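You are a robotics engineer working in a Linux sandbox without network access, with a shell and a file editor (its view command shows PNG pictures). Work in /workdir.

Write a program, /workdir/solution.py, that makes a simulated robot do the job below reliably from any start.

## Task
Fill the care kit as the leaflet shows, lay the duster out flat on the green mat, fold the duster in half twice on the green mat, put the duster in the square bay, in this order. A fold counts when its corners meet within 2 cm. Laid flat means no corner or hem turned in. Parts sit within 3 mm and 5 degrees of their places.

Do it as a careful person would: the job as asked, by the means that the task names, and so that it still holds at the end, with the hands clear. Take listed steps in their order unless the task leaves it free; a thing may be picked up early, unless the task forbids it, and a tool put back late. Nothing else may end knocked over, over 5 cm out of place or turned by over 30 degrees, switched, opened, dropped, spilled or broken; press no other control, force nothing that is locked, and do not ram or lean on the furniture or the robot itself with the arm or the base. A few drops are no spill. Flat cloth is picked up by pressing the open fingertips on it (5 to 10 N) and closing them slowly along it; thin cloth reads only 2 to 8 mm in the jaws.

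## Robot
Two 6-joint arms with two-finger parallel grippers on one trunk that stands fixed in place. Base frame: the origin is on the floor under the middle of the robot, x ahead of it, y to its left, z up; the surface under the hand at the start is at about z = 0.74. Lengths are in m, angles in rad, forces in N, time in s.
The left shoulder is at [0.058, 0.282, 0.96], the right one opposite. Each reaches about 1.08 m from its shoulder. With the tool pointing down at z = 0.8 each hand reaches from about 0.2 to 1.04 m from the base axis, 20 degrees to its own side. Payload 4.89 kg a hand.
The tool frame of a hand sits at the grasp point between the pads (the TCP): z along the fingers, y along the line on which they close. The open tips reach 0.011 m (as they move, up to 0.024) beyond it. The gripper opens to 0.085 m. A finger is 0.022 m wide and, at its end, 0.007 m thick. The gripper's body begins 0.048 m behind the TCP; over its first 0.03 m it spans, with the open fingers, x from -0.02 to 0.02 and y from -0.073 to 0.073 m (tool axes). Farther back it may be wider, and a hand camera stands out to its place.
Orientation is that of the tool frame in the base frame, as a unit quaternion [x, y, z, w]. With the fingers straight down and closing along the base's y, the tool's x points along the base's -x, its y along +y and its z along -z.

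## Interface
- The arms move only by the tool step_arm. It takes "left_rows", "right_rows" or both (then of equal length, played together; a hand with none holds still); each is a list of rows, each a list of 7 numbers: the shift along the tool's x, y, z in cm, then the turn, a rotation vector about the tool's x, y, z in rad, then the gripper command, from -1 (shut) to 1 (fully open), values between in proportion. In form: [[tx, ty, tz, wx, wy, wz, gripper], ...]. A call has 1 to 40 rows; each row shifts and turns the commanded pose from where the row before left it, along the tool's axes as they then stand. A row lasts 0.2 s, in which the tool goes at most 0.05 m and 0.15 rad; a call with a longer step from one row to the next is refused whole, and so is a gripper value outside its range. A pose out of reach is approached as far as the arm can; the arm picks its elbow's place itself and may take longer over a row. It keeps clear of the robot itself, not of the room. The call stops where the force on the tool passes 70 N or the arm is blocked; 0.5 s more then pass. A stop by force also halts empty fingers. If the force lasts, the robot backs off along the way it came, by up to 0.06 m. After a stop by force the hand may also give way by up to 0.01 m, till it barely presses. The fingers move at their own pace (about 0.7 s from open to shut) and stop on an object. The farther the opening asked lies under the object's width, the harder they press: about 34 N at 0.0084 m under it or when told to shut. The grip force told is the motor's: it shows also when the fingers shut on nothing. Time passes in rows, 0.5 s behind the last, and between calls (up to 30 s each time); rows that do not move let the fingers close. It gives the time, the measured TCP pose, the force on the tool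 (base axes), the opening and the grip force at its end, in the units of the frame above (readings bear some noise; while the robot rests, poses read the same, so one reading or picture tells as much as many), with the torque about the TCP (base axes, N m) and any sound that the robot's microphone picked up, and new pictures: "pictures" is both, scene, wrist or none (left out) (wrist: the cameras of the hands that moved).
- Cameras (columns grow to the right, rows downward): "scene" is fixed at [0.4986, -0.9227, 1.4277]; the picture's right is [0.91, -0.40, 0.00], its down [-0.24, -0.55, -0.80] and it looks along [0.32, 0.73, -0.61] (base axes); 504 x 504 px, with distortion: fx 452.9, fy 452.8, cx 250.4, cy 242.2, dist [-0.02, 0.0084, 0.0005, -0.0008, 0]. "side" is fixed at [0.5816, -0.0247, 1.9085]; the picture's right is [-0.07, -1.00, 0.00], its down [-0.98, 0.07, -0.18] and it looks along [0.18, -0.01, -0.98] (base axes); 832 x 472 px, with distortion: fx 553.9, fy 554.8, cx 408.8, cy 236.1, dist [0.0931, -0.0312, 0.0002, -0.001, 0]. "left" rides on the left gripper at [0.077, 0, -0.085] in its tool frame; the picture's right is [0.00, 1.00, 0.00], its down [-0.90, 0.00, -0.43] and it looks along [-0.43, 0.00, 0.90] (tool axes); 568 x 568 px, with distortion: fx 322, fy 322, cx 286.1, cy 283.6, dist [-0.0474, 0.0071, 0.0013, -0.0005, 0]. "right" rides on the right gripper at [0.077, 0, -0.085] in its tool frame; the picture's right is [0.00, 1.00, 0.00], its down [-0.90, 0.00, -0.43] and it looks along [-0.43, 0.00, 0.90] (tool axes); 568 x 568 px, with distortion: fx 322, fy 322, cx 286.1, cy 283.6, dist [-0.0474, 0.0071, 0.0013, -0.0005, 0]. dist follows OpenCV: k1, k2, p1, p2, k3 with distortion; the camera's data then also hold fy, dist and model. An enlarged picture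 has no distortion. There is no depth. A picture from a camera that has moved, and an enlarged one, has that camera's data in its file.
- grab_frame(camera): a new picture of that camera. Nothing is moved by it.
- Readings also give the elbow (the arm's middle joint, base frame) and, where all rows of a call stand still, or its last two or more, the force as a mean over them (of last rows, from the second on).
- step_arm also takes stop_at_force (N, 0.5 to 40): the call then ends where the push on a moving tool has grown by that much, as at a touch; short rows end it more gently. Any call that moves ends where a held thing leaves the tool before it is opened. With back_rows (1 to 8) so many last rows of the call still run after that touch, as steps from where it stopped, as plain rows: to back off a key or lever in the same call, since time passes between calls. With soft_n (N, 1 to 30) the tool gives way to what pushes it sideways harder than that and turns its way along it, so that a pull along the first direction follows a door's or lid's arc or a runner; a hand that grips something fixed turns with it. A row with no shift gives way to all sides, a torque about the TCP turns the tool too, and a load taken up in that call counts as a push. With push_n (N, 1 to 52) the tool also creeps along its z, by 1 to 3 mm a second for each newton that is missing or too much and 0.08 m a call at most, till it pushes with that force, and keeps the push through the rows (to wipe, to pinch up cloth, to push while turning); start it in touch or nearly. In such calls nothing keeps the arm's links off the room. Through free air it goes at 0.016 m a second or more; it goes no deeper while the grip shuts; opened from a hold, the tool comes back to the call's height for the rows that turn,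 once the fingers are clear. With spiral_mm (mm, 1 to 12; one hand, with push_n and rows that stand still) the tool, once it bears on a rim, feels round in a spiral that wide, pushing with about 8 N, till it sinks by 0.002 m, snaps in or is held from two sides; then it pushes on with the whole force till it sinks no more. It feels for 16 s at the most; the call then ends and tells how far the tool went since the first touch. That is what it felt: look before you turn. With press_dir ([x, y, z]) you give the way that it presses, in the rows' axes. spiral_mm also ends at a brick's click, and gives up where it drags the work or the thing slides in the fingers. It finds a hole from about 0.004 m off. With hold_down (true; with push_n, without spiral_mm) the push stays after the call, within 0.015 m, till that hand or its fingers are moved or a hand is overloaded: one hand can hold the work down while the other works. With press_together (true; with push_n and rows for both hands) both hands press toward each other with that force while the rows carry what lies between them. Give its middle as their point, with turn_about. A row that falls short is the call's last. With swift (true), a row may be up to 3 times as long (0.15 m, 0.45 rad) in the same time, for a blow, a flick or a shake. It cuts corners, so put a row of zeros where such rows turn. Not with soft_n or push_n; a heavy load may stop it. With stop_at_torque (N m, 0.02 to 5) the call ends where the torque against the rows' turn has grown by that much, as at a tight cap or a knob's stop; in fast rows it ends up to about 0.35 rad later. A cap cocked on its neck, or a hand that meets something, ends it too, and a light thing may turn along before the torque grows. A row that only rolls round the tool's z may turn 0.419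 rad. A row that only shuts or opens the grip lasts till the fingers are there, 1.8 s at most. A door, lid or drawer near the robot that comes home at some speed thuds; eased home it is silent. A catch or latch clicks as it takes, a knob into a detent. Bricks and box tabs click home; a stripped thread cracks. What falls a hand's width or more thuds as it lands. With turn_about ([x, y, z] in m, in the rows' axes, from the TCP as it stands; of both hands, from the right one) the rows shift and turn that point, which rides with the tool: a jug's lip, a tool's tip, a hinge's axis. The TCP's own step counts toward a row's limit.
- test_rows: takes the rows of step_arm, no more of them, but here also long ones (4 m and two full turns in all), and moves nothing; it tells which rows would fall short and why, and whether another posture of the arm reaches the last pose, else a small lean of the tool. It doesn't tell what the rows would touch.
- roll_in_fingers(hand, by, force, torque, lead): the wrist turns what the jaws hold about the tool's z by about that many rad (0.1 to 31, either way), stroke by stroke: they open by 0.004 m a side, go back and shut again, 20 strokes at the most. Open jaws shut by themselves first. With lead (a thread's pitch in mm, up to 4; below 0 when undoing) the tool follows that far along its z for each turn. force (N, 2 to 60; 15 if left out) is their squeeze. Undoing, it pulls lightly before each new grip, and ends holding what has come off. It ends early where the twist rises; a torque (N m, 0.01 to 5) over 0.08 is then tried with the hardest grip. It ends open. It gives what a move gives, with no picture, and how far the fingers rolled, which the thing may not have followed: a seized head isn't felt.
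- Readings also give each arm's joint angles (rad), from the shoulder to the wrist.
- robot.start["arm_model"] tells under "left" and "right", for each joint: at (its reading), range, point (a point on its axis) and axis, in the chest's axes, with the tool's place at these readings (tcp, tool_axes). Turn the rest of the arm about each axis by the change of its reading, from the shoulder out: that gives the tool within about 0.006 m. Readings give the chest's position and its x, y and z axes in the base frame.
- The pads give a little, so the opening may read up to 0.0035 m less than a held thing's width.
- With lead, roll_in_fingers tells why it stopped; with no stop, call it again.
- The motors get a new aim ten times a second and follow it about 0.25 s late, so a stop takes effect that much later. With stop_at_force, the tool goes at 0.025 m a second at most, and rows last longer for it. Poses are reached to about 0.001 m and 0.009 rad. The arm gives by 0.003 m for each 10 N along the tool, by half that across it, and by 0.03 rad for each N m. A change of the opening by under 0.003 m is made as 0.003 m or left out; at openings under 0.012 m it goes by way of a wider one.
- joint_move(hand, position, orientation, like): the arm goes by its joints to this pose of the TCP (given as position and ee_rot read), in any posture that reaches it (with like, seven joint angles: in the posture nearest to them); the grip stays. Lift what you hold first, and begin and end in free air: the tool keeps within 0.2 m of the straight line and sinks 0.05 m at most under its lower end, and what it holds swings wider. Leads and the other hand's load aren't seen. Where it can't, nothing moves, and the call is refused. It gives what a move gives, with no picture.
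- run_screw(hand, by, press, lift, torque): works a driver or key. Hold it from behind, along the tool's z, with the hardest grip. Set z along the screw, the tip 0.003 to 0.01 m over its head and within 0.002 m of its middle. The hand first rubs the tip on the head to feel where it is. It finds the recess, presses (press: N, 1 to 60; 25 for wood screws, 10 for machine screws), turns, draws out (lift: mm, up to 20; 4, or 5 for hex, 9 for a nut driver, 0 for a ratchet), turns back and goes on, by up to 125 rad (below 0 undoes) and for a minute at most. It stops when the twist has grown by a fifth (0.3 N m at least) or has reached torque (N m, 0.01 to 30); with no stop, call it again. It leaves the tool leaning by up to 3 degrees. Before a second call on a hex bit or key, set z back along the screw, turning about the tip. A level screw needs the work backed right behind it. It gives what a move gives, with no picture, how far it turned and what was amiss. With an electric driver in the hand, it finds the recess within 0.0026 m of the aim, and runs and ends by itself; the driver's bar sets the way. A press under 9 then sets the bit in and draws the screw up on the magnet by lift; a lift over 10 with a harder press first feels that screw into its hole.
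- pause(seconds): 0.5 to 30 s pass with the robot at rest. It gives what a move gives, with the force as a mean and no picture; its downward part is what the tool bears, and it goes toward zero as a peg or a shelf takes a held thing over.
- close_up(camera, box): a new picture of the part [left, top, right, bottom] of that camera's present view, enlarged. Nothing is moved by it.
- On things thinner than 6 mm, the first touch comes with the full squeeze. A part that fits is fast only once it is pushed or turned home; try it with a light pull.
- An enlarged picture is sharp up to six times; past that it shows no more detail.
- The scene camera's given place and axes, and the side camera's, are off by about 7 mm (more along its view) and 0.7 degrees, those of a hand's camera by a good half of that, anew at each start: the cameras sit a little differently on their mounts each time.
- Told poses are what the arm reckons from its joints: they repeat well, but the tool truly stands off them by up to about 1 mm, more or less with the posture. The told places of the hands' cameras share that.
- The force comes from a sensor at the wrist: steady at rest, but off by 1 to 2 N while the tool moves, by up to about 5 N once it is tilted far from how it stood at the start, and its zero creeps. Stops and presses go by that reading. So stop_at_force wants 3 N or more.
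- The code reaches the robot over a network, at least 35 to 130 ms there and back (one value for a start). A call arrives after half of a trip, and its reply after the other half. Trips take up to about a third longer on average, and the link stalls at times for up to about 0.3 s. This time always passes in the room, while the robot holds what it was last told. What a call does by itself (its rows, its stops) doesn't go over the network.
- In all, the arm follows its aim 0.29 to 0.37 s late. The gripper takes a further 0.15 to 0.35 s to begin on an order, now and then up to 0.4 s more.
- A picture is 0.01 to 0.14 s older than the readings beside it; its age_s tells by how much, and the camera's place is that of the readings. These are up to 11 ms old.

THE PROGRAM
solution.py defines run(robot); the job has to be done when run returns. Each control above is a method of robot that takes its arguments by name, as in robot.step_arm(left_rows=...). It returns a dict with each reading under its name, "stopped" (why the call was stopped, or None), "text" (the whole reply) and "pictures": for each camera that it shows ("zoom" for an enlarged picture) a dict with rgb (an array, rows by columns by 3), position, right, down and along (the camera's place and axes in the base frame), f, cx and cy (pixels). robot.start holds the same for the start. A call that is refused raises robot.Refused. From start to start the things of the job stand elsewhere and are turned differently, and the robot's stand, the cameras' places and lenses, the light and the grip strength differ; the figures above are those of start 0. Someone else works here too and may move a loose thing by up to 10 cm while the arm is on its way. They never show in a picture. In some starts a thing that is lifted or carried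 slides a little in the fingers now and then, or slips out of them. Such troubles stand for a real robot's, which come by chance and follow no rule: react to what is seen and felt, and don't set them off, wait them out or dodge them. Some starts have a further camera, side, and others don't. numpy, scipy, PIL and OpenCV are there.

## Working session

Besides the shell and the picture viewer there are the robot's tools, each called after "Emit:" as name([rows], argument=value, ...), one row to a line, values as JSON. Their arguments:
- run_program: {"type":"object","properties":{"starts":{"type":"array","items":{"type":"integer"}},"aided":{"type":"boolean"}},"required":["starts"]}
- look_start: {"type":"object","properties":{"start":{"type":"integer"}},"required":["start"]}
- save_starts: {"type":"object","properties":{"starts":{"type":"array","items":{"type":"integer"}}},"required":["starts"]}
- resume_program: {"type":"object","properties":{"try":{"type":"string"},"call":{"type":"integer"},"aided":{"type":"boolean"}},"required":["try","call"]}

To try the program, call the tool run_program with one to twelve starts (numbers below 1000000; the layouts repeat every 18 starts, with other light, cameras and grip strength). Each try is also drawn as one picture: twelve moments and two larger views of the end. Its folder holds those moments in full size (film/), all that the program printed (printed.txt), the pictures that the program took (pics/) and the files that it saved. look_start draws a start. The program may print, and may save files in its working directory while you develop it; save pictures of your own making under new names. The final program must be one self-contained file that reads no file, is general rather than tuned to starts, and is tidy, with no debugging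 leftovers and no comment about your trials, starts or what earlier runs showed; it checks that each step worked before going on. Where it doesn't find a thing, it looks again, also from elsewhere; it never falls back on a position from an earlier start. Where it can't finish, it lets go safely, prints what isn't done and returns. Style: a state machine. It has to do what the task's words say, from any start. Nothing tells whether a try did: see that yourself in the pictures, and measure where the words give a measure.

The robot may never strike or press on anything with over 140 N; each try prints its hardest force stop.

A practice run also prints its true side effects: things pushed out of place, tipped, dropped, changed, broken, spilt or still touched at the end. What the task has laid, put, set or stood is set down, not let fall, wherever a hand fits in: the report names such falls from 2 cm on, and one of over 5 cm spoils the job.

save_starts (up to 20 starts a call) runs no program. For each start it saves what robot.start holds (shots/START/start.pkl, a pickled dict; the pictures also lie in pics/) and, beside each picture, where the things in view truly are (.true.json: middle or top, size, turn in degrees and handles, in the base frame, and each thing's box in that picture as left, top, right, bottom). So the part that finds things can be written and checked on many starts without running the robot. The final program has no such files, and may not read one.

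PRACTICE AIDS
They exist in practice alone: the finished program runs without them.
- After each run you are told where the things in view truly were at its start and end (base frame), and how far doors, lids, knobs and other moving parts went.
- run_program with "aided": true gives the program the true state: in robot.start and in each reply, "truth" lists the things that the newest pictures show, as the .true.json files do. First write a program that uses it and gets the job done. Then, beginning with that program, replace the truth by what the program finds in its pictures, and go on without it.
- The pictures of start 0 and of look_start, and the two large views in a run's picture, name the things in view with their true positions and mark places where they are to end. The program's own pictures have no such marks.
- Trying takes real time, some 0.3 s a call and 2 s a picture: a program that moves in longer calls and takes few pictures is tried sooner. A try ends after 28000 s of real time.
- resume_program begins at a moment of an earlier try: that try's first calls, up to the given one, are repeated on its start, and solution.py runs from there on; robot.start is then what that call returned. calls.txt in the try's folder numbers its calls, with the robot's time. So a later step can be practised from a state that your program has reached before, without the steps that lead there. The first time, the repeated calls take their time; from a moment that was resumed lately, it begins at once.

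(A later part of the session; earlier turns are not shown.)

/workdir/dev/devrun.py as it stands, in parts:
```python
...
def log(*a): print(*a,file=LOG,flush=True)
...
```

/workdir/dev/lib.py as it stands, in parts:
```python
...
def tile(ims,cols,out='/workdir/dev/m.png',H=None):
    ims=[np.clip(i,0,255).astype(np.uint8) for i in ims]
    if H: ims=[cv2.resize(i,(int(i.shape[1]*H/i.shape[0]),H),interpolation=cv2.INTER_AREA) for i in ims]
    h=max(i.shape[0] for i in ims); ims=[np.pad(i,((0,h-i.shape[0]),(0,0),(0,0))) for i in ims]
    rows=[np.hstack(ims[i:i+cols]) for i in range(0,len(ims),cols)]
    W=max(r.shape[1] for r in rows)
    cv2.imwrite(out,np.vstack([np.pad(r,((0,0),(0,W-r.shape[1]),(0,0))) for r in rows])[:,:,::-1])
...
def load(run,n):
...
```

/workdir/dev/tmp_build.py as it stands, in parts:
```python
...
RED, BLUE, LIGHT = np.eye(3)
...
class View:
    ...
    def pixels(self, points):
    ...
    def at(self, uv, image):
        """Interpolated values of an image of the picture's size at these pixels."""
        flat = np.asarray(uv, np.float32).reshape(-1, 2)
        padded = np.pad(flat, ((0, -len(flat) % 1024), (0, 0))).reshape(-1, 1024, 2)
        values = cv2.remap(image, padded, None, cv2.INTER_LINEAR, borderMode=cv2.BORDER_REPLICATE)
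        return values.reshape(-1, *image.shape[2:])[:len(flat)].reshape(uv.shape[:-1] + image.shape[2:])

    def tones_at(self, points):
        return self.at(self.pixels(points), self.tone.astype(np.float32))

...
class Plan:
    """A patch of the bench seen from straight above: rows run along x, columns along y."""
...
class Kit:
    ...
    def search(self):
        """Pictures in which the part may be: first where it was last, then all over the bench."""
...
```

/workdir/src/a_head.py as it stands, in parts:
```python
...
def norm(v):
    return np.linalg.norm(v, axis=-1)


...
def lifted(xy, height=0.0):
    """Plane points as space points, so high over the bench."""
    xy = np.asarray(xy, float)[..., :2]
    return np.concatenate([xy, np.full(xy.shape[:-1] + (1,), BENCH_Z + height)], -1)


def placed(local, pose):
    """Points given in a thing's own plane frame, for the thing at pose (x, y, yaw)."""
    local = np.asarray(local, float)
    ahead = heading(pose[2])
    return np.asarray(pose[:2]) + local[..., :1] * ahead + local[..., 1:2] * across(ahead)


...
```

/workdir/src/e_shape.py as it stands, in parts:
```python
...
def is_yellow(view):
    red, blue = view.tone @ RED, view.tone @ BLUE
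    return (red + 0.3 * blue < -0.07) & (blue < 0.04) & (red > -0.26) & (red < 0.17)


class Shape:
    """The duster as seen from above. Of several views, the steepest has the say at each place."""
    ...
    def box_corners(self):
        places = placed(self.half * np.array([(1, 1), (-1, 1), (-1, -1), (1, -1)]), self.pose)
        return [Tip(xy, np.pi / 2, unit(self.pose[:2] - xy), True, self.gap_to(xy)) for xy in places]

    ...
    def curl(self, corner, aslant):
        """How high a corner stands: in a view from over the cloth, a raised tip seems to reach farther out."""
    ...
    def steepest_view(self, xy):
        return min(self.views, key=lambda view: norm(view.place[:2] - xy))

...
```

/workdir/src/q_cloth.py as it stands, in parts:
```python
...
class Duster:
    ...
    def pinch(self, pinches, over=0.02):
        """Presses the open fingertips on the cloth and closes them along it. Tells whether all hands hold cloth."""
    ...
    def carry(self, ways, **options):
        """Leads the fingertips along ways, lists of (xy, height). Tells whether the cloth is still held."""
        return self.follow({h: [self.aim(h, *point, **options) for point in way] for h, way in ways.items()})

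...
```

View /workdir/dev/m.png

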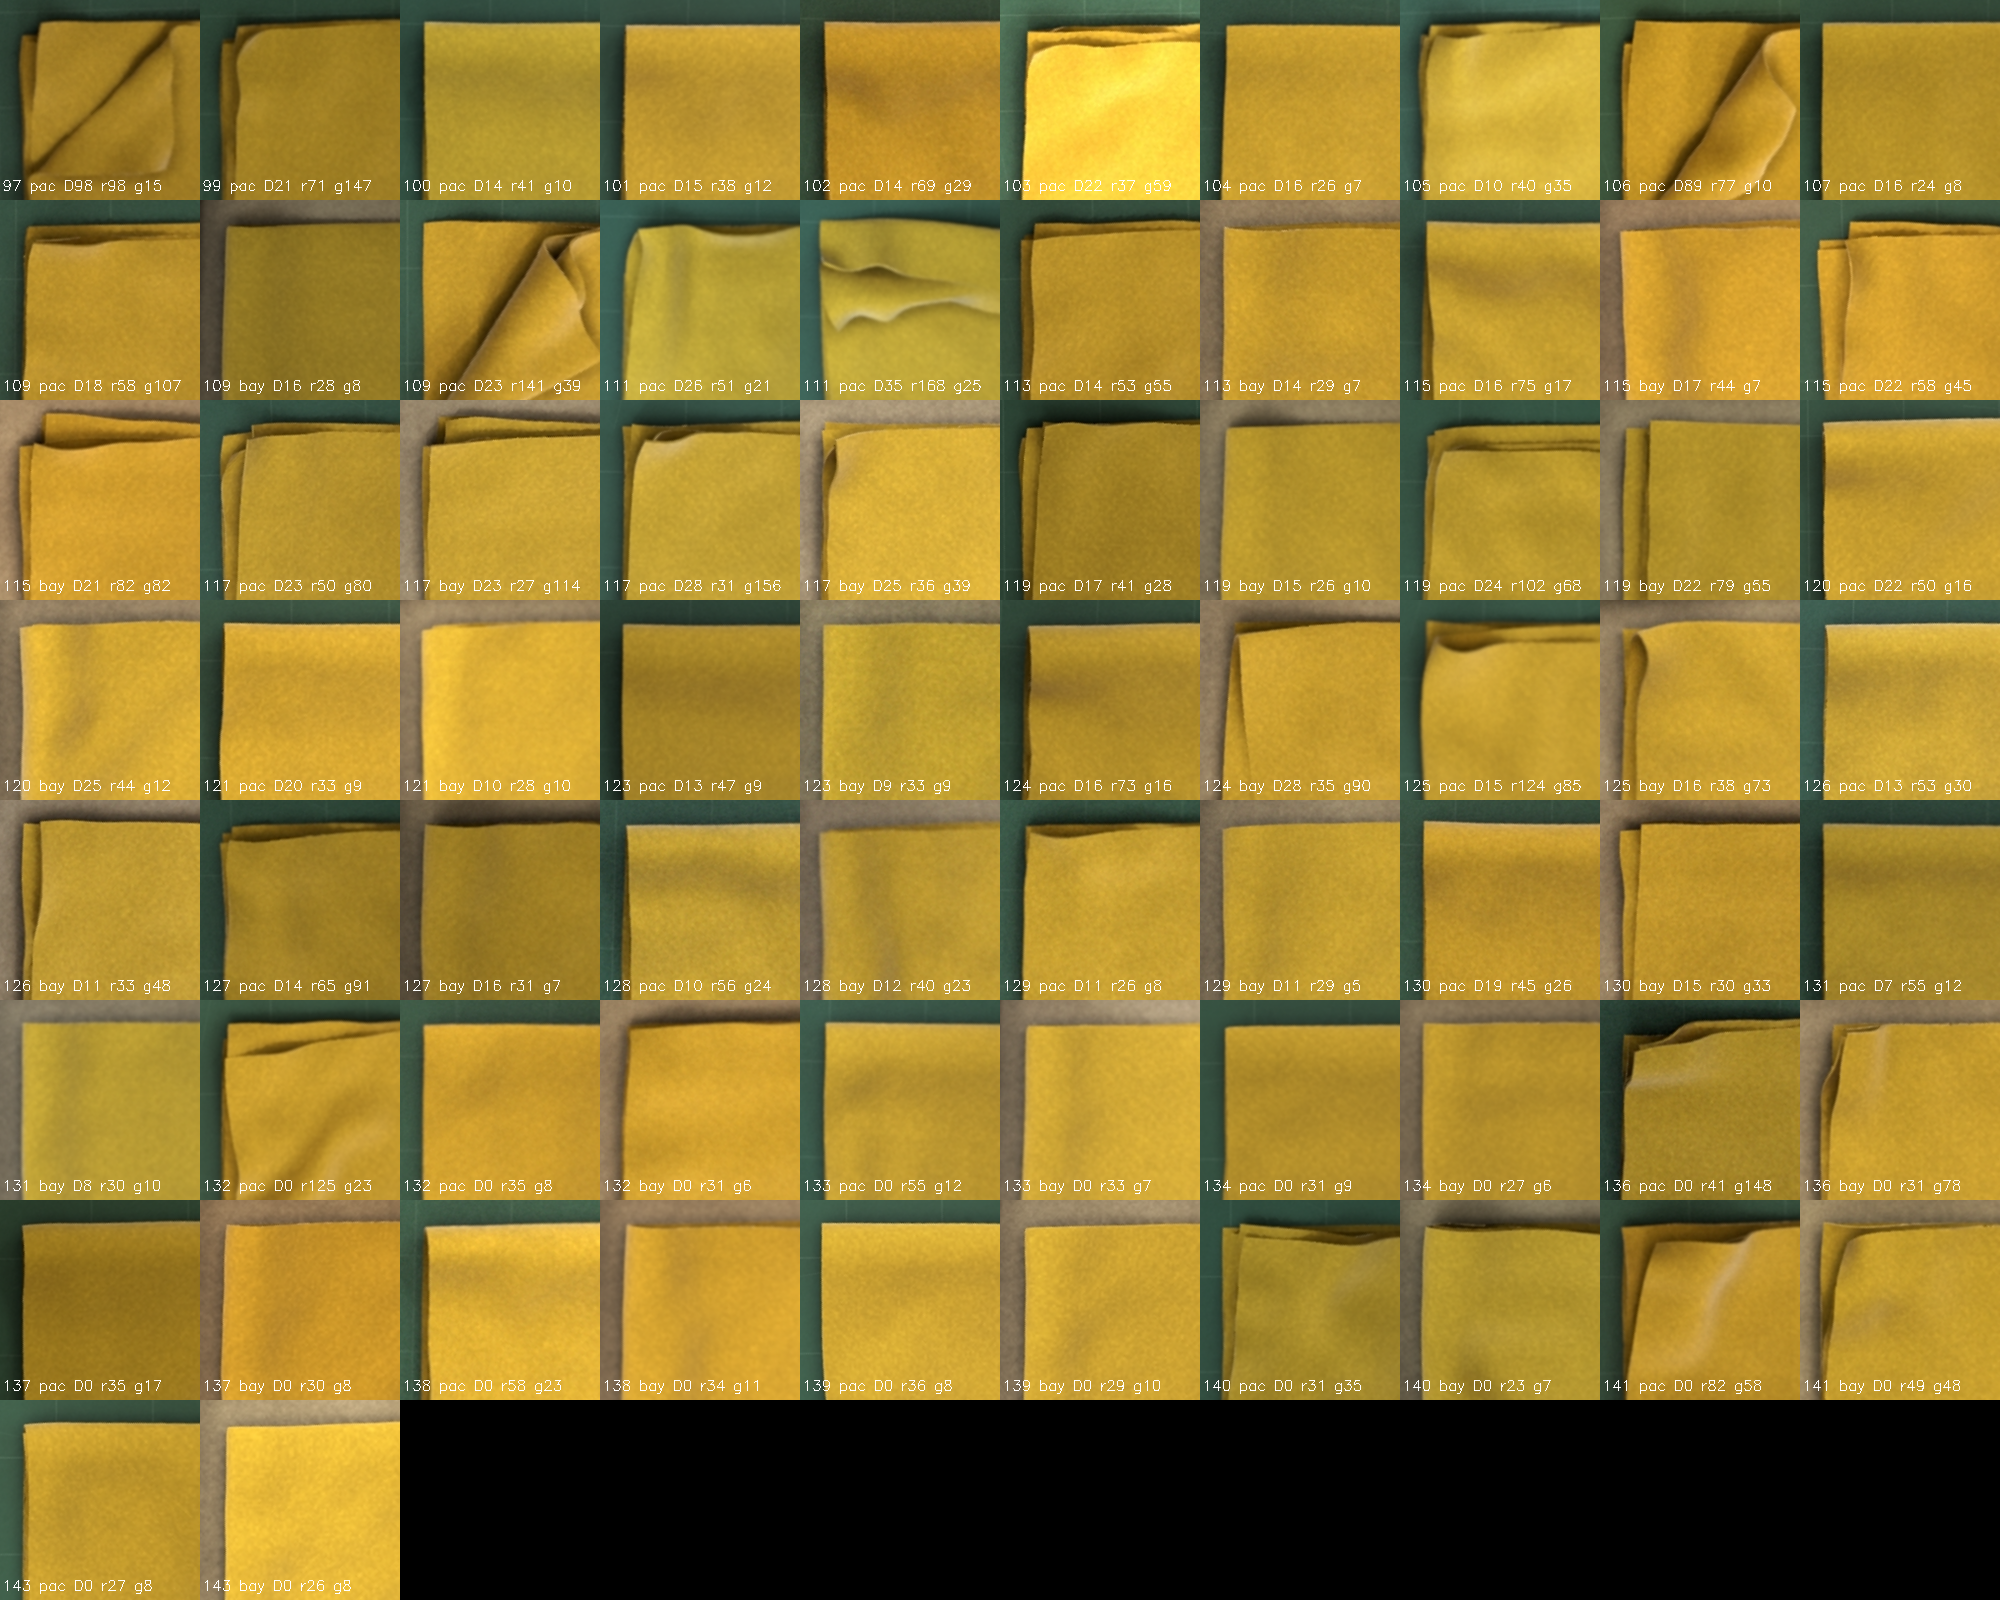

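```bash
cd /workdir; cat > dev/lay6.py <<'E'
exec(open('/workdir/dev/lib.py').read())
OS={132:-1,133:-1,134:1,136:1,137:1,138:1,139:-1,140:-1,141:1,143:-1}; DD={132:8,133:10,134:11,136:26,137:14,138:11,139:7,140:13,141:38,143:8}
for run in sys.argv[1:]:
  for d in sorted(glob.glob('/workdir/runs/%s_*'%run),key=lambda d:int(d.split('start')[1])):
    L=open(d+'/log.txt').read().split('\n'); name=d.split('/')[-1]; C=pickle.load(open(d+'/cal.pkl','rb')); st=int(name.split('start')[1])
    for i,l in enumerate(L):
        if l.startswith('SHAPE'): K=np.array(ast.literal_eval(l.split('corners')[1].strip()))
        if re.match('check_(packet|bay)',l):
            ns=[]
            for k in range(i-1,0,-1):
                m=re.search(r'#(\d+) pic',L[k])
                if m and not L[k+1].startswith('ZOOM'): ns.append(int(m.group(1)))
                if re.match(r'(fold_again|pack|fold_once|turn_strip)\(\)',L[k]) : break
            try: vs=[load(name,n) for n in ns[::-1]]
            except Exception as e: continue
            if len(vs)<5: continue
            s=Shape(vs,Plan(placed((0.06,0),C['mat']),0.32,0.75,0.002)); bay=l[6]=='b'
            tgt=K[:,:2].mean(0) if len(K) else s.middle+0.07*np.array((-OS[st],1) if bay else (1,OS[st]))
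            B=s.box_corners(); j=int(np.argmin([norm(c.xy-tgt) for c in B])); c=B[j]
            h=s.curl(c,s.steepest_view(B[(j+2)%4].xy))
            sg=np.sign(placed(c.xy-s.pose[:2],(0,0,-s.pose[2]))); ins=Plan((0.033,0.033),0.027,0.027,0.001).xy; P=lifted(placed((s.half-ins)*sg,s.pose),0.01)
            v=s.steepest_view(c.xy); T=v.tones_at(P); b=ndimage.gaussian_filter(T@BLUE,1.0); b-=np.median(b); ok=v.at(v.pixels(P),cv2.erode(is_yellow(v).astype(np.float32),np.ones((5,5))))>0.9
            print(st,l[6:9],'D%3.0f'%(1000*norm(K[:,None]-K).max() if len(K) else DD[st]),'ztop %3.0f'%(1000*(K[:,2].max()-0.74) if len(K) else 0),'h %3.0f'%(1000*h),'sheen max %.2f'%(b*ok).max(),'area',[int(((b>t)&ok).sum()) for t in (0.1,0.2,0.3)],'notyellow',int((~ok[6:,6:]).sum()),flush=True)
E
python3 dev/lay6.py 060 061 > /tmp/a.txt & python3 dev/lay6.py 074 076 > /tmp/b.txt; wait; cat /tmp/a.txt /tmp/b.txt | sort -k2,2 -s
```

```text
109 bay D 16 ztop  21 h  17 sheen max 0.29 area [282, 120, 0] notyellow 0
113 bay D 14 ztop  19 h  17 sheen max 0.06 area [0, 0, 0] notyellow 0
115 bay D 17 ztop  18 h  18 sheen max 0.07 area [0, 0, 0] notyellow 0
115 bay D 21 ztop  14 h   8 sheen max 0.27 area [190, 56, 0] notyellow 0
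117 bay D 23 ztop  23 h  14 sheen max 0.21 area [82, 3, 0] notyellow 0
117 bay D 25 ztop  29 h  19 sheen max 0.40 area [302, 185, 64] notyellow 0
119 bay D 15 ztop  20 h  15 sheen max 0.08 area [0, 0, 0] notyellow 0
119 bay D 22 ztop  25 h  15 sheen max 0.24 area [109, 22, 0] notyellow 0
120 bay D 25 ztop  18 h  18 sheen max 0.05 area [0, 0, 0] notyellow 0
121 bay D 10 ztop  12 h  12 sheen max 0.04 area [0, 0, 0] notyellow 0
123 bay D  9 ztop  14 h  16 sheen max 0.09 area [0, 0, 0] notyellow 0
124 bay D 28 ztop  12 h  11 sheen max 0.04 area [0, 0, 0] notyellow 0
125 bay D 16 ztop  13 h  10 sheen max 0.11 area [12, 0, 0] notyellow 0
126 bay D 11 ztop  15 h  12 sheen max 0.22 area [231, 19, 0] notyellow 0
127 bay D 16 ztop  21 h  18 sheen max 0.10 area [0, 0, 0] notyellow 0
128 bay D 12 ztop  16 h  17 sheen max 0.04 area [0, 0, 0] notyellow 0
129 bay D 11 ztop  15 h  11 sheen max 0.18 area [77, 0, 0] notyellow 0
130 bay D 15 ztop  21 h  18 sheen max 0.06 area [0, 0, 0] notyellow 0
131 bay D  8 ztop  10 h  12 sheen max 0.02 area [0, 0, 0] notyellow 0
132 bay D  8 ztop   0 h  11 sheen max 0.08 area [0, 0, 0] notyellow 0
133 bay D 10 ztop   0 h  17 sheen max 0.09 area [0, 0, 0] notyellow 0
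134 bay D 11 ztop   0 h  17 sheen max 0.04 area [0, 0, 0] notyellow 0
136 bay D 26 ztop   0 h  28 sheen max 0.46 area [498, 229, 92] notyellow 0
137 bay D 14 ztop   0 h  17 sheen max 0.09 area [0, 0, 0] notyellow 0
138 bay D 11 ztop   0 h  12 sheen max 0.04 area [0, 0, 0] notyellow 0
139 bay D  7 ztop   0 h  19 sheen max 0.06 area [0, 0, 0] notyellow 0
140 bay D 13 ztop   0 h  10 sheen max 0.07 area [0, 0, 0] notyellow 0
141 bay D 38 ztop   0 h  14 sheen max 0.30 area [515, 166, 1] notyellow 9
143 bay D  8 ztop   0 h  14 sheen max 0.08 area [0, 0, 0] notyellow 0
97 pac D 98 ztop  19 h  14 sheen max 0.21 area [140, 4, 0] notyellow 0
99 pac D 21 ztop  18 h   9 sheen max 0.46 area [144, 51, 31] notyellow 0
100 pac D 14 ztop   9 h   7 sheen max 0.06 area [0, 0, 0] notyellow 0
101 pac D 15 ztop  10 h   8 sheen max 0.11 area [6, 0, 0] notyellow 0
102 pac D 14 ztop   7 h   7 sheen max 0.13 area [22, 0, 0] notyellow 0
103 pac D 22 ztop  21 h  17 sheen max 0.41 area [336, 84, 9] notyellow 0
104 pac D 16 ztop  16 h  17 sheen max 0.13 area [18, 0, 0] notyellow 0
105 pac D 10 ztop  12 h  12 sheen max 0.30 area [275, 48, 1] notyellow 0
106 pac D 89 ztop   6 h   6 sheen max 0.26 area [65, 12, 0] notyellow 113
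107 pac D 16 ztop  10 h  13 sheen max 0.05 area [0, 0, 0] notyellow 0
109 pac D 18 ztop  17 h   6 sheen max 0.40 area [317, 190, 81] notyellow 0
109 pac D 23 ztop  21 h   8 sheen max 0.21 area [139, 8, 0] notyellow 0
111 pac D 26 ztop  13 h  15 sheen max 0.39 area [505, 106, 62] notyellow 0
111 pac D 35 ztop  18 h   4 sheen max 0.54 area [508, 309, 185] notyellow 17
113 pac D 14 ztop  14 h   7 sheen max 0.12 area [12, 0, 0] notyellow 0
115 pac D 16 ztop  13 h  12 sheen max 0.16 area [7, 0, 0] notyellow 0
115 pac D 22 ztop  10 h   3 sheen max 0.24 area [179, 25, 0] notyellow 0
117 pac D 23 ztop  23 h  11 sheen max 0.28 area [177, 62, 0] notyellow 0
117 pac D 28 ztop  26 h  11 sheen max 0.51 area [403, 264, 170] notyellow 0
119 pac D 17 ztop  17 h   9 sheen max 0.13 area [22, 0, 0] notyellow 0
119 pac D 24 ztop  22 h  13 sheen max 0.28 area [144, 40, 0] notyellow 0
120 pac D 22 ztop  10 h  10 sheen max 0.14 area [2, 0, 0] notyellow 0
121 pac D 20 ztop  21 h  20 sheen max 0.19 area [239, 0, 0] notyellow 0
123 pac D 13 ztop  13 h  15 sheen max 0.23 area [82, 10, 0] notyellow 0
124 pac D 16 ztop   8 h   4 sheen max 0.07 area [0, 0, 0] notyellow 0
125 pac D 15 ztop  10 h   3 sheen max 0.20 area [21, 0, 0] notyellow 0
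126 pac D 13 ztop  10 h   9 sheen max 0.18 area [127, 0, 0] notyellow 0
127 pac D 14 ztop  14 h   8 sheen max 0.15 area [16, 0, 0] notyellow 0
128 pac D 10 ztop  12 h  14 sheen max 0.16 area [52, 0, 0] notyellow 0
129 pac D 11 ztop  10 h   6 sheen max 0.22 area [179, 10, 0] notyellow 0
130 pac D 19 ztop  14 h  12 sheen max 0.07 area [0, 0, 0] notyellow 0
131 pac D  7 ztop   5 h   6 sheen max 0.04 area [0, 0, 0] notyellow 0
132 pac D  8 ztop   0 h  10 sheen max 0.06 area [0, 0, 0] notyellow 0
132 pac D  8 ztop   0 h   8 sheen max 0.08 area [0, 0, 0] notyellow 0
133 pac D 10 ztop   0 h  11 sheen max 0.10 area [0, 0, 0] notyellow 0
134 pac D 11 ztop   0 h  13 sheen max 0.08 area [0, 0, 0] notyellow 0
136 pac D 26 ztop   0 h  22 sheen max 0.56 area [721, 456, 203] notyellow 0
137 pac D 14 ztop   0 h  11 sheen max 0.18 area [184, 0, 0] notyellow 0
138 pac D 11 ztop   0 h   9 sheen max 0.14 area [24, 0, 0] notyellow 0
139 pac D  7 ztop   0 h  16 sheen max 0.17 area [268, 0, 0] notyellow 0
140 pac D 13 ztop   0 h   7 sheen max 0.27 area [107, 32, 0] notyellow 0
141 pac D 38 ztop   0 h   7 sheen max 0.65 area [851, 619, 467] notyellow 0
143 pac D  8 ztop   0 h   9 sheen max 0.10 area [0, 0, 0] notyellow 0
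```

```bash
cd /workdir; python3 - <<'E'
exec(open('/workdir/dev/lib.py').read())
fs=sorted(glob.glob('/workdir/runs/076_start142/s*.png'))
tile([cv2.imread(f)[:,:,::-1] for f in fs],8,H=200)
E
grep -E "^(SHAPE|pinch|lay_by|best_pair|pull_taut|carry.*False)" runs/076_start142/log.txt | sed -E 's/ area.*//; s/pinch\(.*\) -> /p:/; s/best_pair\(S\) -> \(([^,]*),.*/c=\1/; s/\(\) -> survey//; s/carry.*False/DROP/; s/pull_taut\(\) -> /taut/; s/SHAPE /\nS/' | tr '\n' ' ' | sed 's/  S/\nS/g' | cut -c1-100 | paste - -
```

```text
 S0  c=16.49 p:True lay_by_corner	S1  c=2.136 p:True taut0.1399 lay_by_hem
S2  c=0.5575 p:True lay_by_hem	S3  c=0.6141 p:True lay_by_hem
S4  c=0.599 p:True lay_by_hem	S5  c=1.869 p:True lay_by_corner
S6  c=3.048 p:False lay_by_hem	S7  c=3.481 p:True taut0.1786 lay_by_hem
S8  c=5.454 p:True taut0.1122 lay_by_hem	S9 
S10 	S10 c
S11 	S11 c c=0.1774 p:True lay_by_hem
S12 	S13 
S13 c	S14 
S14 c c=0.5987 p:True lay_by_hem	S15  c=0.2997 p:True lay_by_hem
S16  c=0.9141 p:True lay_by_hem	S17  c=0.667 p:True lay_by_corner
S18  c=2.434 p:True taut0.1366 lay_by_hem	S19  c=4.826 p:True taut0.1367 lay_by_hem
S20  c=3.224 p:True taut0.1302 lay_by_hem	S21 
S22 	S22 c
S23 	S23 c
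S24 	S25 
S25 c	S26 
S26 c c=0.2458 p:True lay_by_hem	S27 
S28 	S28 c
S29 	S29 c
S30 	S30 c
S31 	S31 c c=0.08367 p:True DROP lay_by_hem
S32  c=0.9634 p:True lay_by_hem	S33  c=0.4457 p:True DROP lay_by_hem
S34  c=0.4723 p:False lay_by_hem	S35  c=0.7515 p:True lay_by_hem
S36  c=3.474 p:True lay_by_corner	S37  c=2.931 p:True taut0.1269 lay_by_hem
S38  c=5.01 p:True taut0.1503 lay_by_hem	S39  c=2.597 p:True taut0.09648 lay_by_hem
S40  c=2.093 p:True DROP lay_by_hem	S41  c=2.006 p:True lay_by_hem
S42  c=4.087 p:True taut0.1264 lay_by_hem	S43  c=2.228 p:True taut0.1343 lay_by_hem
S44 	S45  c=0.2943 p:True lay_by_hem 
```

View /workdir/dev/m.png

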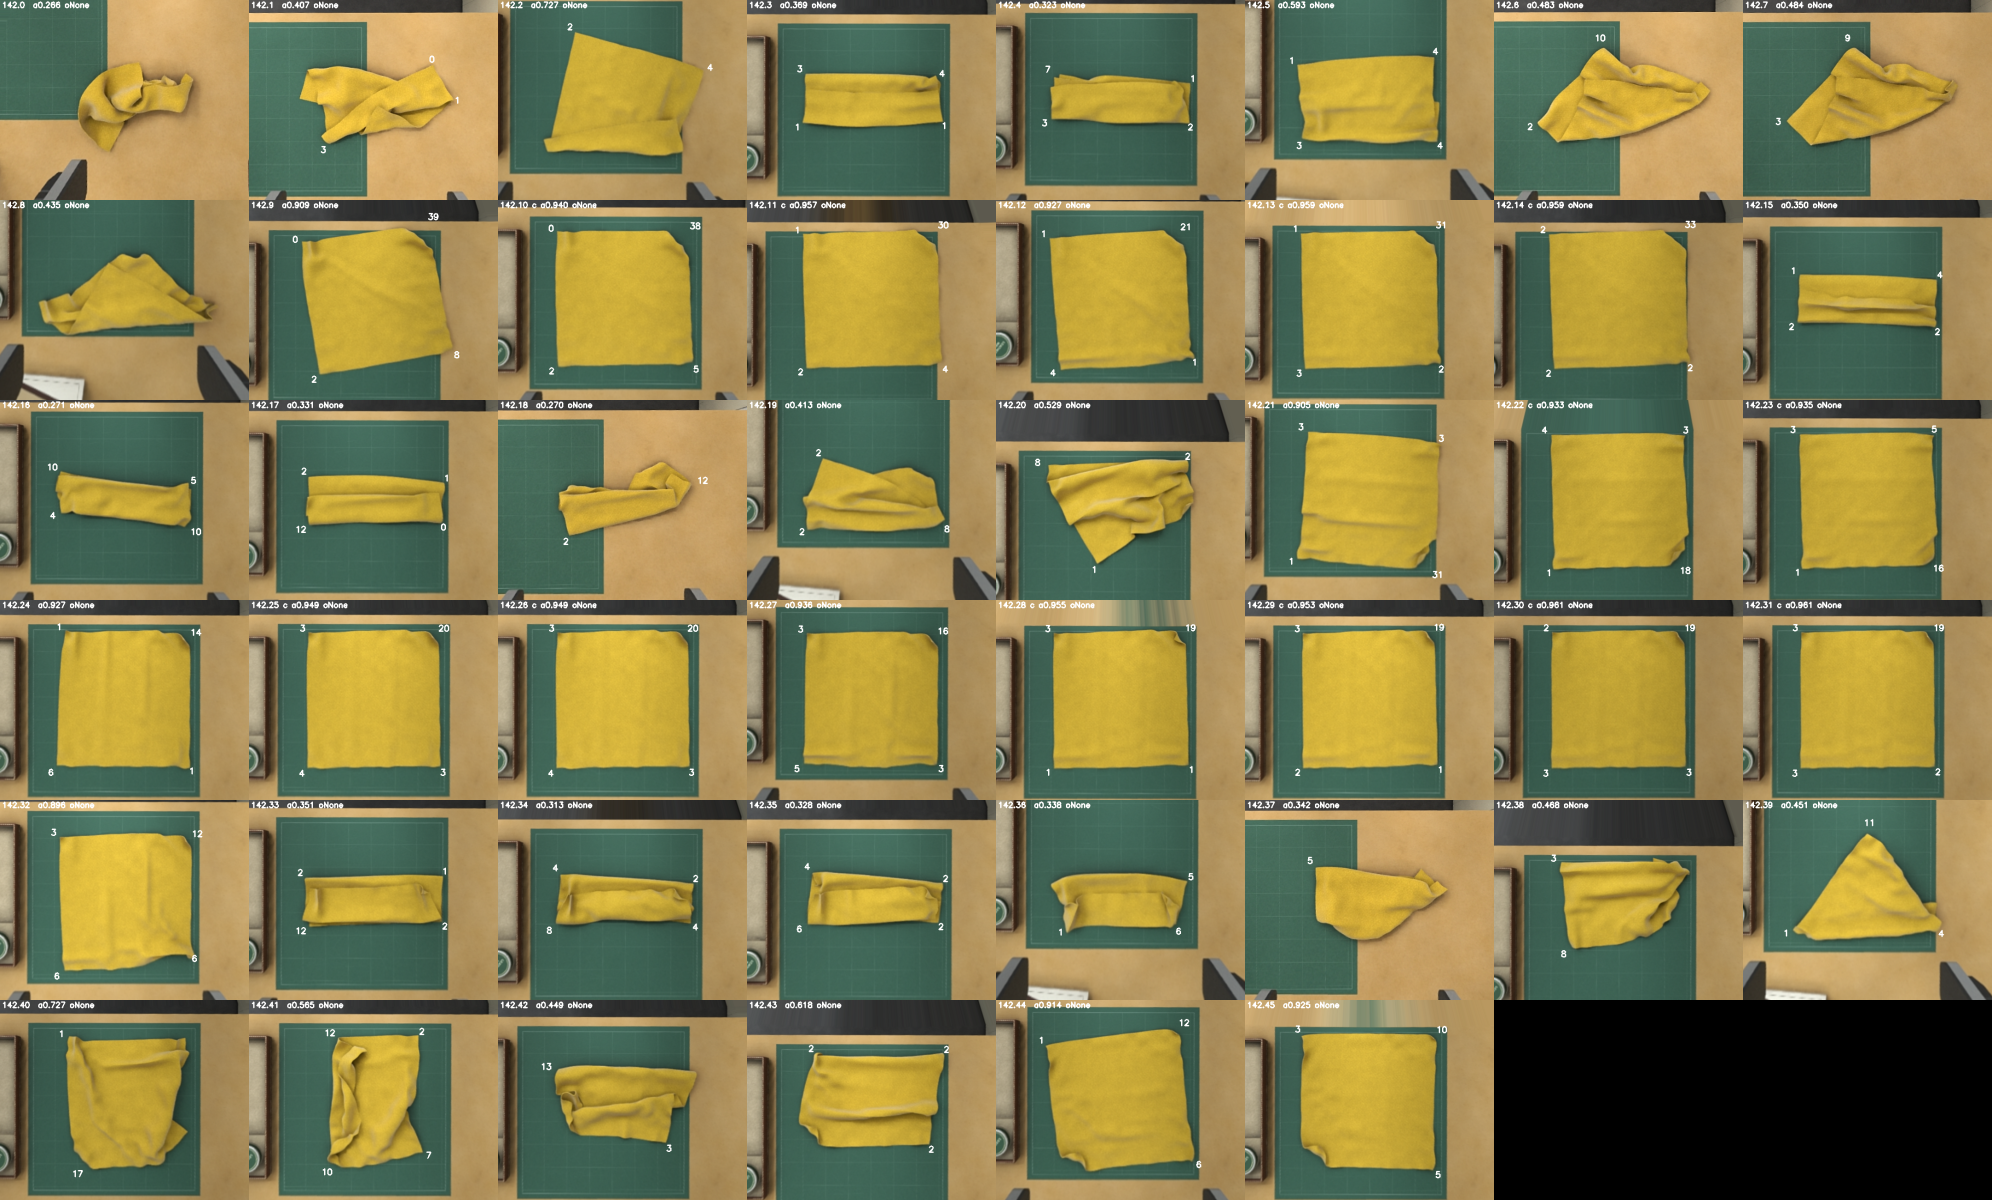

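```bash
cd /workdir; for r in "/^SHAPE 2 /,/^SHAPE 3 /" "/^SHAPE 14 c/,/^SHAPE 15 /" "/^SHAPE 32 /,/^SHAPE 33 /" "/^SHAPE 11 c/,/^SHAPE 12 /"; do sed -n "${r}p" runs/076_start142/log.txt | grep -E "^(pinch|carry|SHAPE)|follow|TEXT|STOP.*(leav|left the|slip)" | cut -c1-260; echo; done; cat > dev/lays.py <<'E'
import re,glob,ast,sys
import numpy as np
for d in sorted(glob.glob('/workdir/runs/07[46]_*')+glob.glob('/workdir/runs/06[01]_*')):
    L=open(d+'/log.txt').read().split('\n'); a=None; pend=None; P=None; drop=False
    for l in L:
        if l.startswith('SHAPE'):
            b=float(re.search(r'area ([\d.]+)',l).group(1))
            if pend: print(d[-3:],*pend,'-> %.2f'%b); pend=None
            a=b; drop=False
        if l.startswith('pinch('): P=l
        if l.startswith('carry(') and l.endswith('False'): drop=True
        if l.startswith('carry('): C=l
        if l.startswith('lay_by_hem') and a>0.68 and P.endswith('True'):
            pl=[np.array(ast.literal_eval(m)) for m in re.findall(r'(?:left|right):\((\[.*?\])',P)]; xs=[ast.literal_eval(m)[0] for m in re.findall(r'\((\[.*?\]),',C)]
            pend=('%.2f'%a,'pinch x %.2f %.2f'%(pl[0][0],pl[1][0]),'end x %.2f'%xs[-1],'DROP' if drop else '')
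E
python3 dev/lays.py
```

```text
SHAPE 2  area 0.727 open None top None box [0.8182, -0.0471, -0.2553] [232.0, 280.0] flaw 30 cuts [2, 4] D  corners []
pinch({left:([0.77, 0.1074],[0.9437, -0.3309],0.036,0.95),right:([0.6953, -0.1488],[0.9636, -0.2673],0.036,0.95)}) -> True
   #215 t=467/885 follow<carry<lay_by_hem  l[0.7689, 0.1079, 0.8394] F[0.0, -0.2, 0.4] w2.2 r[0.6944, -0.1492, 0.8395] F[1.0, -0.5, 0.0] w2.2 
carry({left:(([0.77, 0.1074],0.08)),right:(([0.6953, -0.1488],0.08))}) -> True
   #216 t=469/900 follow<carry<lay_by_hem  l[0.8389, 0.0437, 1.0807] F[-0.1, -1.0, 1.3] w2.2 r[0.8436, -0.2252, 1.0795] F[0.4, 0.1, 0.4] w2.2 
carry({left:(((0.7631,0.04207),0.25),((0.8431,0.04207),0.315)),right:(((0.7631,-0.2228),0.25),((0.8431,-0.2228),0.315))}) -> True
   #217 t=472/917 follow<carry<lay_by_hem  l[0.6199, 0.0415, 0.7752] F[0.6, -0.2, 1.2] w2.2 r[0.6185, -0.2232, 0.7756] F[0.3, -0.1, -0.3] w2.2 
carry({left:(((0.8881,0.04207),0.295),((0.8781,0.04207),0.265),((0.6531,0.04207),0.055),((0.6181,0.04207),0.025),((0.6181,0.04207),0.012)),right:(((0.8881,-0.2228),0.295),((0.8781,-0.2228),0.265),((0.6531,-0.2228),0.055),((0.6181,-0.2228),0.025),((0.6181,-0.22
SHAPE 3  area 0.369 open None top None box [0.7655, -0.0911, -0.0148] [112.0, 294.0] flaw 7 cuts [3, 1, 1, 4] D  corners []

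SHAPE 14 c area 0.959 open None top None box [0.7466, -0.0714, 0.0326] [293.0, 294.0] flaw 15 cuts [2, 2, 2, 33] D  corners []
pinch({left:([0.6255, 0.0304],[0.9996, 0.0296],0.036,0.95),right:([0.628, -0.1877],[0.9988, 0.0484],0.036,0.95)}) -> True
   #402 t=949/2516 follow<carry<lay_by_hem  l[0.6255, 0.0308, 0.8407] F[0.5, -0.4, 0.8] w2.2 r[0.628, -0.188, 0.8398] F[0.7, 0.0, -0.2] w3.0 
carry({left:(([0.6255, 0.0304],0.08)),right:(([0.628, -0.1877],0.08))}) -> True
   #403 t=952/2533 follow<carry<lay_by_hem  l[0.8376, 0.019, 1.0804] F[-0.3, -1.5, 1.2] w2.2 r[0.8437, -0.1994, 1.0796] F[0.6, -0.3, -0.7] w3.0 
carry({left:(((0.7631,0.01767),0.25),((0.8431,0.01767),0.315)),right:(((0.7631,-0.1984),0.25),((0.8431,-0.1984),0.315))}) -> True
   #404 t=955/2558 follow<carry<lay_by_hem  l[0.6191, 0.0172, 0.7756] F[-0.1, 0.4, 1.5] w2.2 r[0.6176, -0.1969, 0.7765] F[0.9, -0.6, 0.3] w3.0 
carry({left:(((0.8881,0.01767),0.295),((0.8781,0.01767),0.265),((0.6531,0.01767),0.055),((0.6181,0.01767),0.025),((0.6181,0.01767),0.012)),right:(((0.8881,-0.1984),0.295),((0.8781,-0.1984),0.265),((0.6531,-0.1984),0.055),((0.6181,-0.1984),0.025),((0.6181,-0.19
SHAPE 15  area 0.350 open None top None box [0.7592, -0.0854, -0.0319] [103.0, 298.0] flaw 2 cuts [1, 2, 2, 4] D  corners []

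SHAPE 32  area 0.896 open None top None box [0.7959, -0.0829, 0.0283] [290.0, 283.0] flaw 28 cuts [3, 6, 6, 12] D  corners []
pinch({left:([0.6754, 0.0298],[0.0049, -1.0],0.041,0.95),right:([0.6705, -0.2],[0.013, 0.9999],0.041,0.95)}) -> True
   #691 t=1696/5860 follow<carry<lay_by_hem  l[0.6748, 0.0248, 0.8428] F[0.4, -14.6, 1.1] w3.0 r[0.6702, -0.1956, 0.8415] F[-0.1, 14.7, 0.0] w2.2 
carry({left:(([0.6754, 0.0298],0.08)),right:(([0.6705, -0.2],0.08))}) -> True
   #692 t=1698/5869 follow<carry<lay_by_hem  l[0.8377, 0.0221, 1.08] F[0.8, -15.4, 1.4] w3.0 r[0.8428, -0.2009, 1.0795] F[0.2, 13.4, -0.5] w2.2 
carry({left:(((0.7631,0.02355),0.25),((0.8431,0.02355),0.315)),right:(((0.7631,-0.2043),0.25),((0.8431,-0.2043),0.315))}) -> True
   #693 t=1701/5882 follow<carry<lay_by_hem  l[0.6187, 0.0217, 0.779] F[0.5, -26.7, 3.9] w3.3 r[0.6175, -0.2045, 0.7772] F[0.1, 26.0, 0.0] w2.2 
carry({left:(((0.8881,0.02355),0.295),((0.8781,0.02355),0.265),((0.6531,0.02355),0.055),((0.6181,0.02355),0.025),((0.6181,0.02355),0.012)),right:(((0.8881,-0.2043),0.295),((0.8781,-0.2043),0.265),((0.6531,-0.2043),0.055),((0.6181,-0.2043),0.025),((0.6181,-0.20
SHAPE 33  area 0.351 open None top None box [0.7792, -0.0847, 0.0279] [104.0, 296.0] flaw 5 cuts [2, 12, 2, 1] D  corners []

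SHAPE 11 c area 0.957 open None top None box [0.7472, -0.0659, 0.0264] [293.0, 293.0] flaw 16 cuts [1, 2, 4, 30] D  corners []
pinch({left:([0.8681, 0.051],[-0.9986, -0.0533],0.036,0.95),right:([0.87, -0.174],[-1.0, 0.0039],0.036,0.95)}) -> True
   #356 t=833/2181 follow<carry<lay_by_hem  l[0.8679, 0.0517, 0.8403] F[-0.6, -0.3, 0.8] w1.9 r[0.8701, -0.1733, 0.8389] F[0.5, -0.2, 0.0] w2.2 
carry({left:(([0.8681, 0.051],0.08)),right:(([0.87, -0.174],0.08))}) -> True
   #357 t=836/2205 follow<carry<lay_by_hem  l[0.684, 0.0213, 1.0782] F[-0.4, -0.2, 1.2] w1.9 r[0.6844, -0.2029, 1.0799] F[0.2, 0.4, -0.3] w2.2 
carry({left:(((0.7631,0.02111),0.25),((0.6831,0.02111),0.315)),right:(((0.7631,-0.2019),0.25),((0.6831,-0.2019),0.315))}) -> True
   #358 t=840/2233 follow<carry<lay_by_hem  l[0.9048, 0.0228, 0.7787] F[-0.5, -0.5, 1.6] w1.9 r[0.9079, -0.2001, 0.7766] F[1.5, 0.0, -0.9] w2.2 
carry({left:(((0.6381,0.02111),0.295),((0.6481,0.02111),0.265),((0.8731,0.02111),0.055),((0.9081,0.02111),0.025),((0.9081,0.02111),0.012)),right:(((0.6381,-0.2019),0.295),((0.6481,-0.2019),0.265),((0.8731,-0.2019),0.055),((0.9081,-0.2019),0.025),((0.9081,-0.20
SHAPE 12  area 0.927 open None top None box [0.7935, -0.1017, 0.0707] [287.0, 290.0] flaw 13 cuts [1, 4, 1, 21] D  corners []

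103 0.95 pinch x 0.86 0.86 end x 0.86 DROP -> 0.91Traceback (most recent call last):
  File "/workdir/dev/lays.py", line 15, in <module>
    pend=('%.2f'%a,'pinch x %.2f %.2f'%(pl[0][0],pl[1][0]),'end x %.2f'%xs[-1],'DROP' if drop else '')
                                                                        ~~^^^^
IndexError: list index out of range
```

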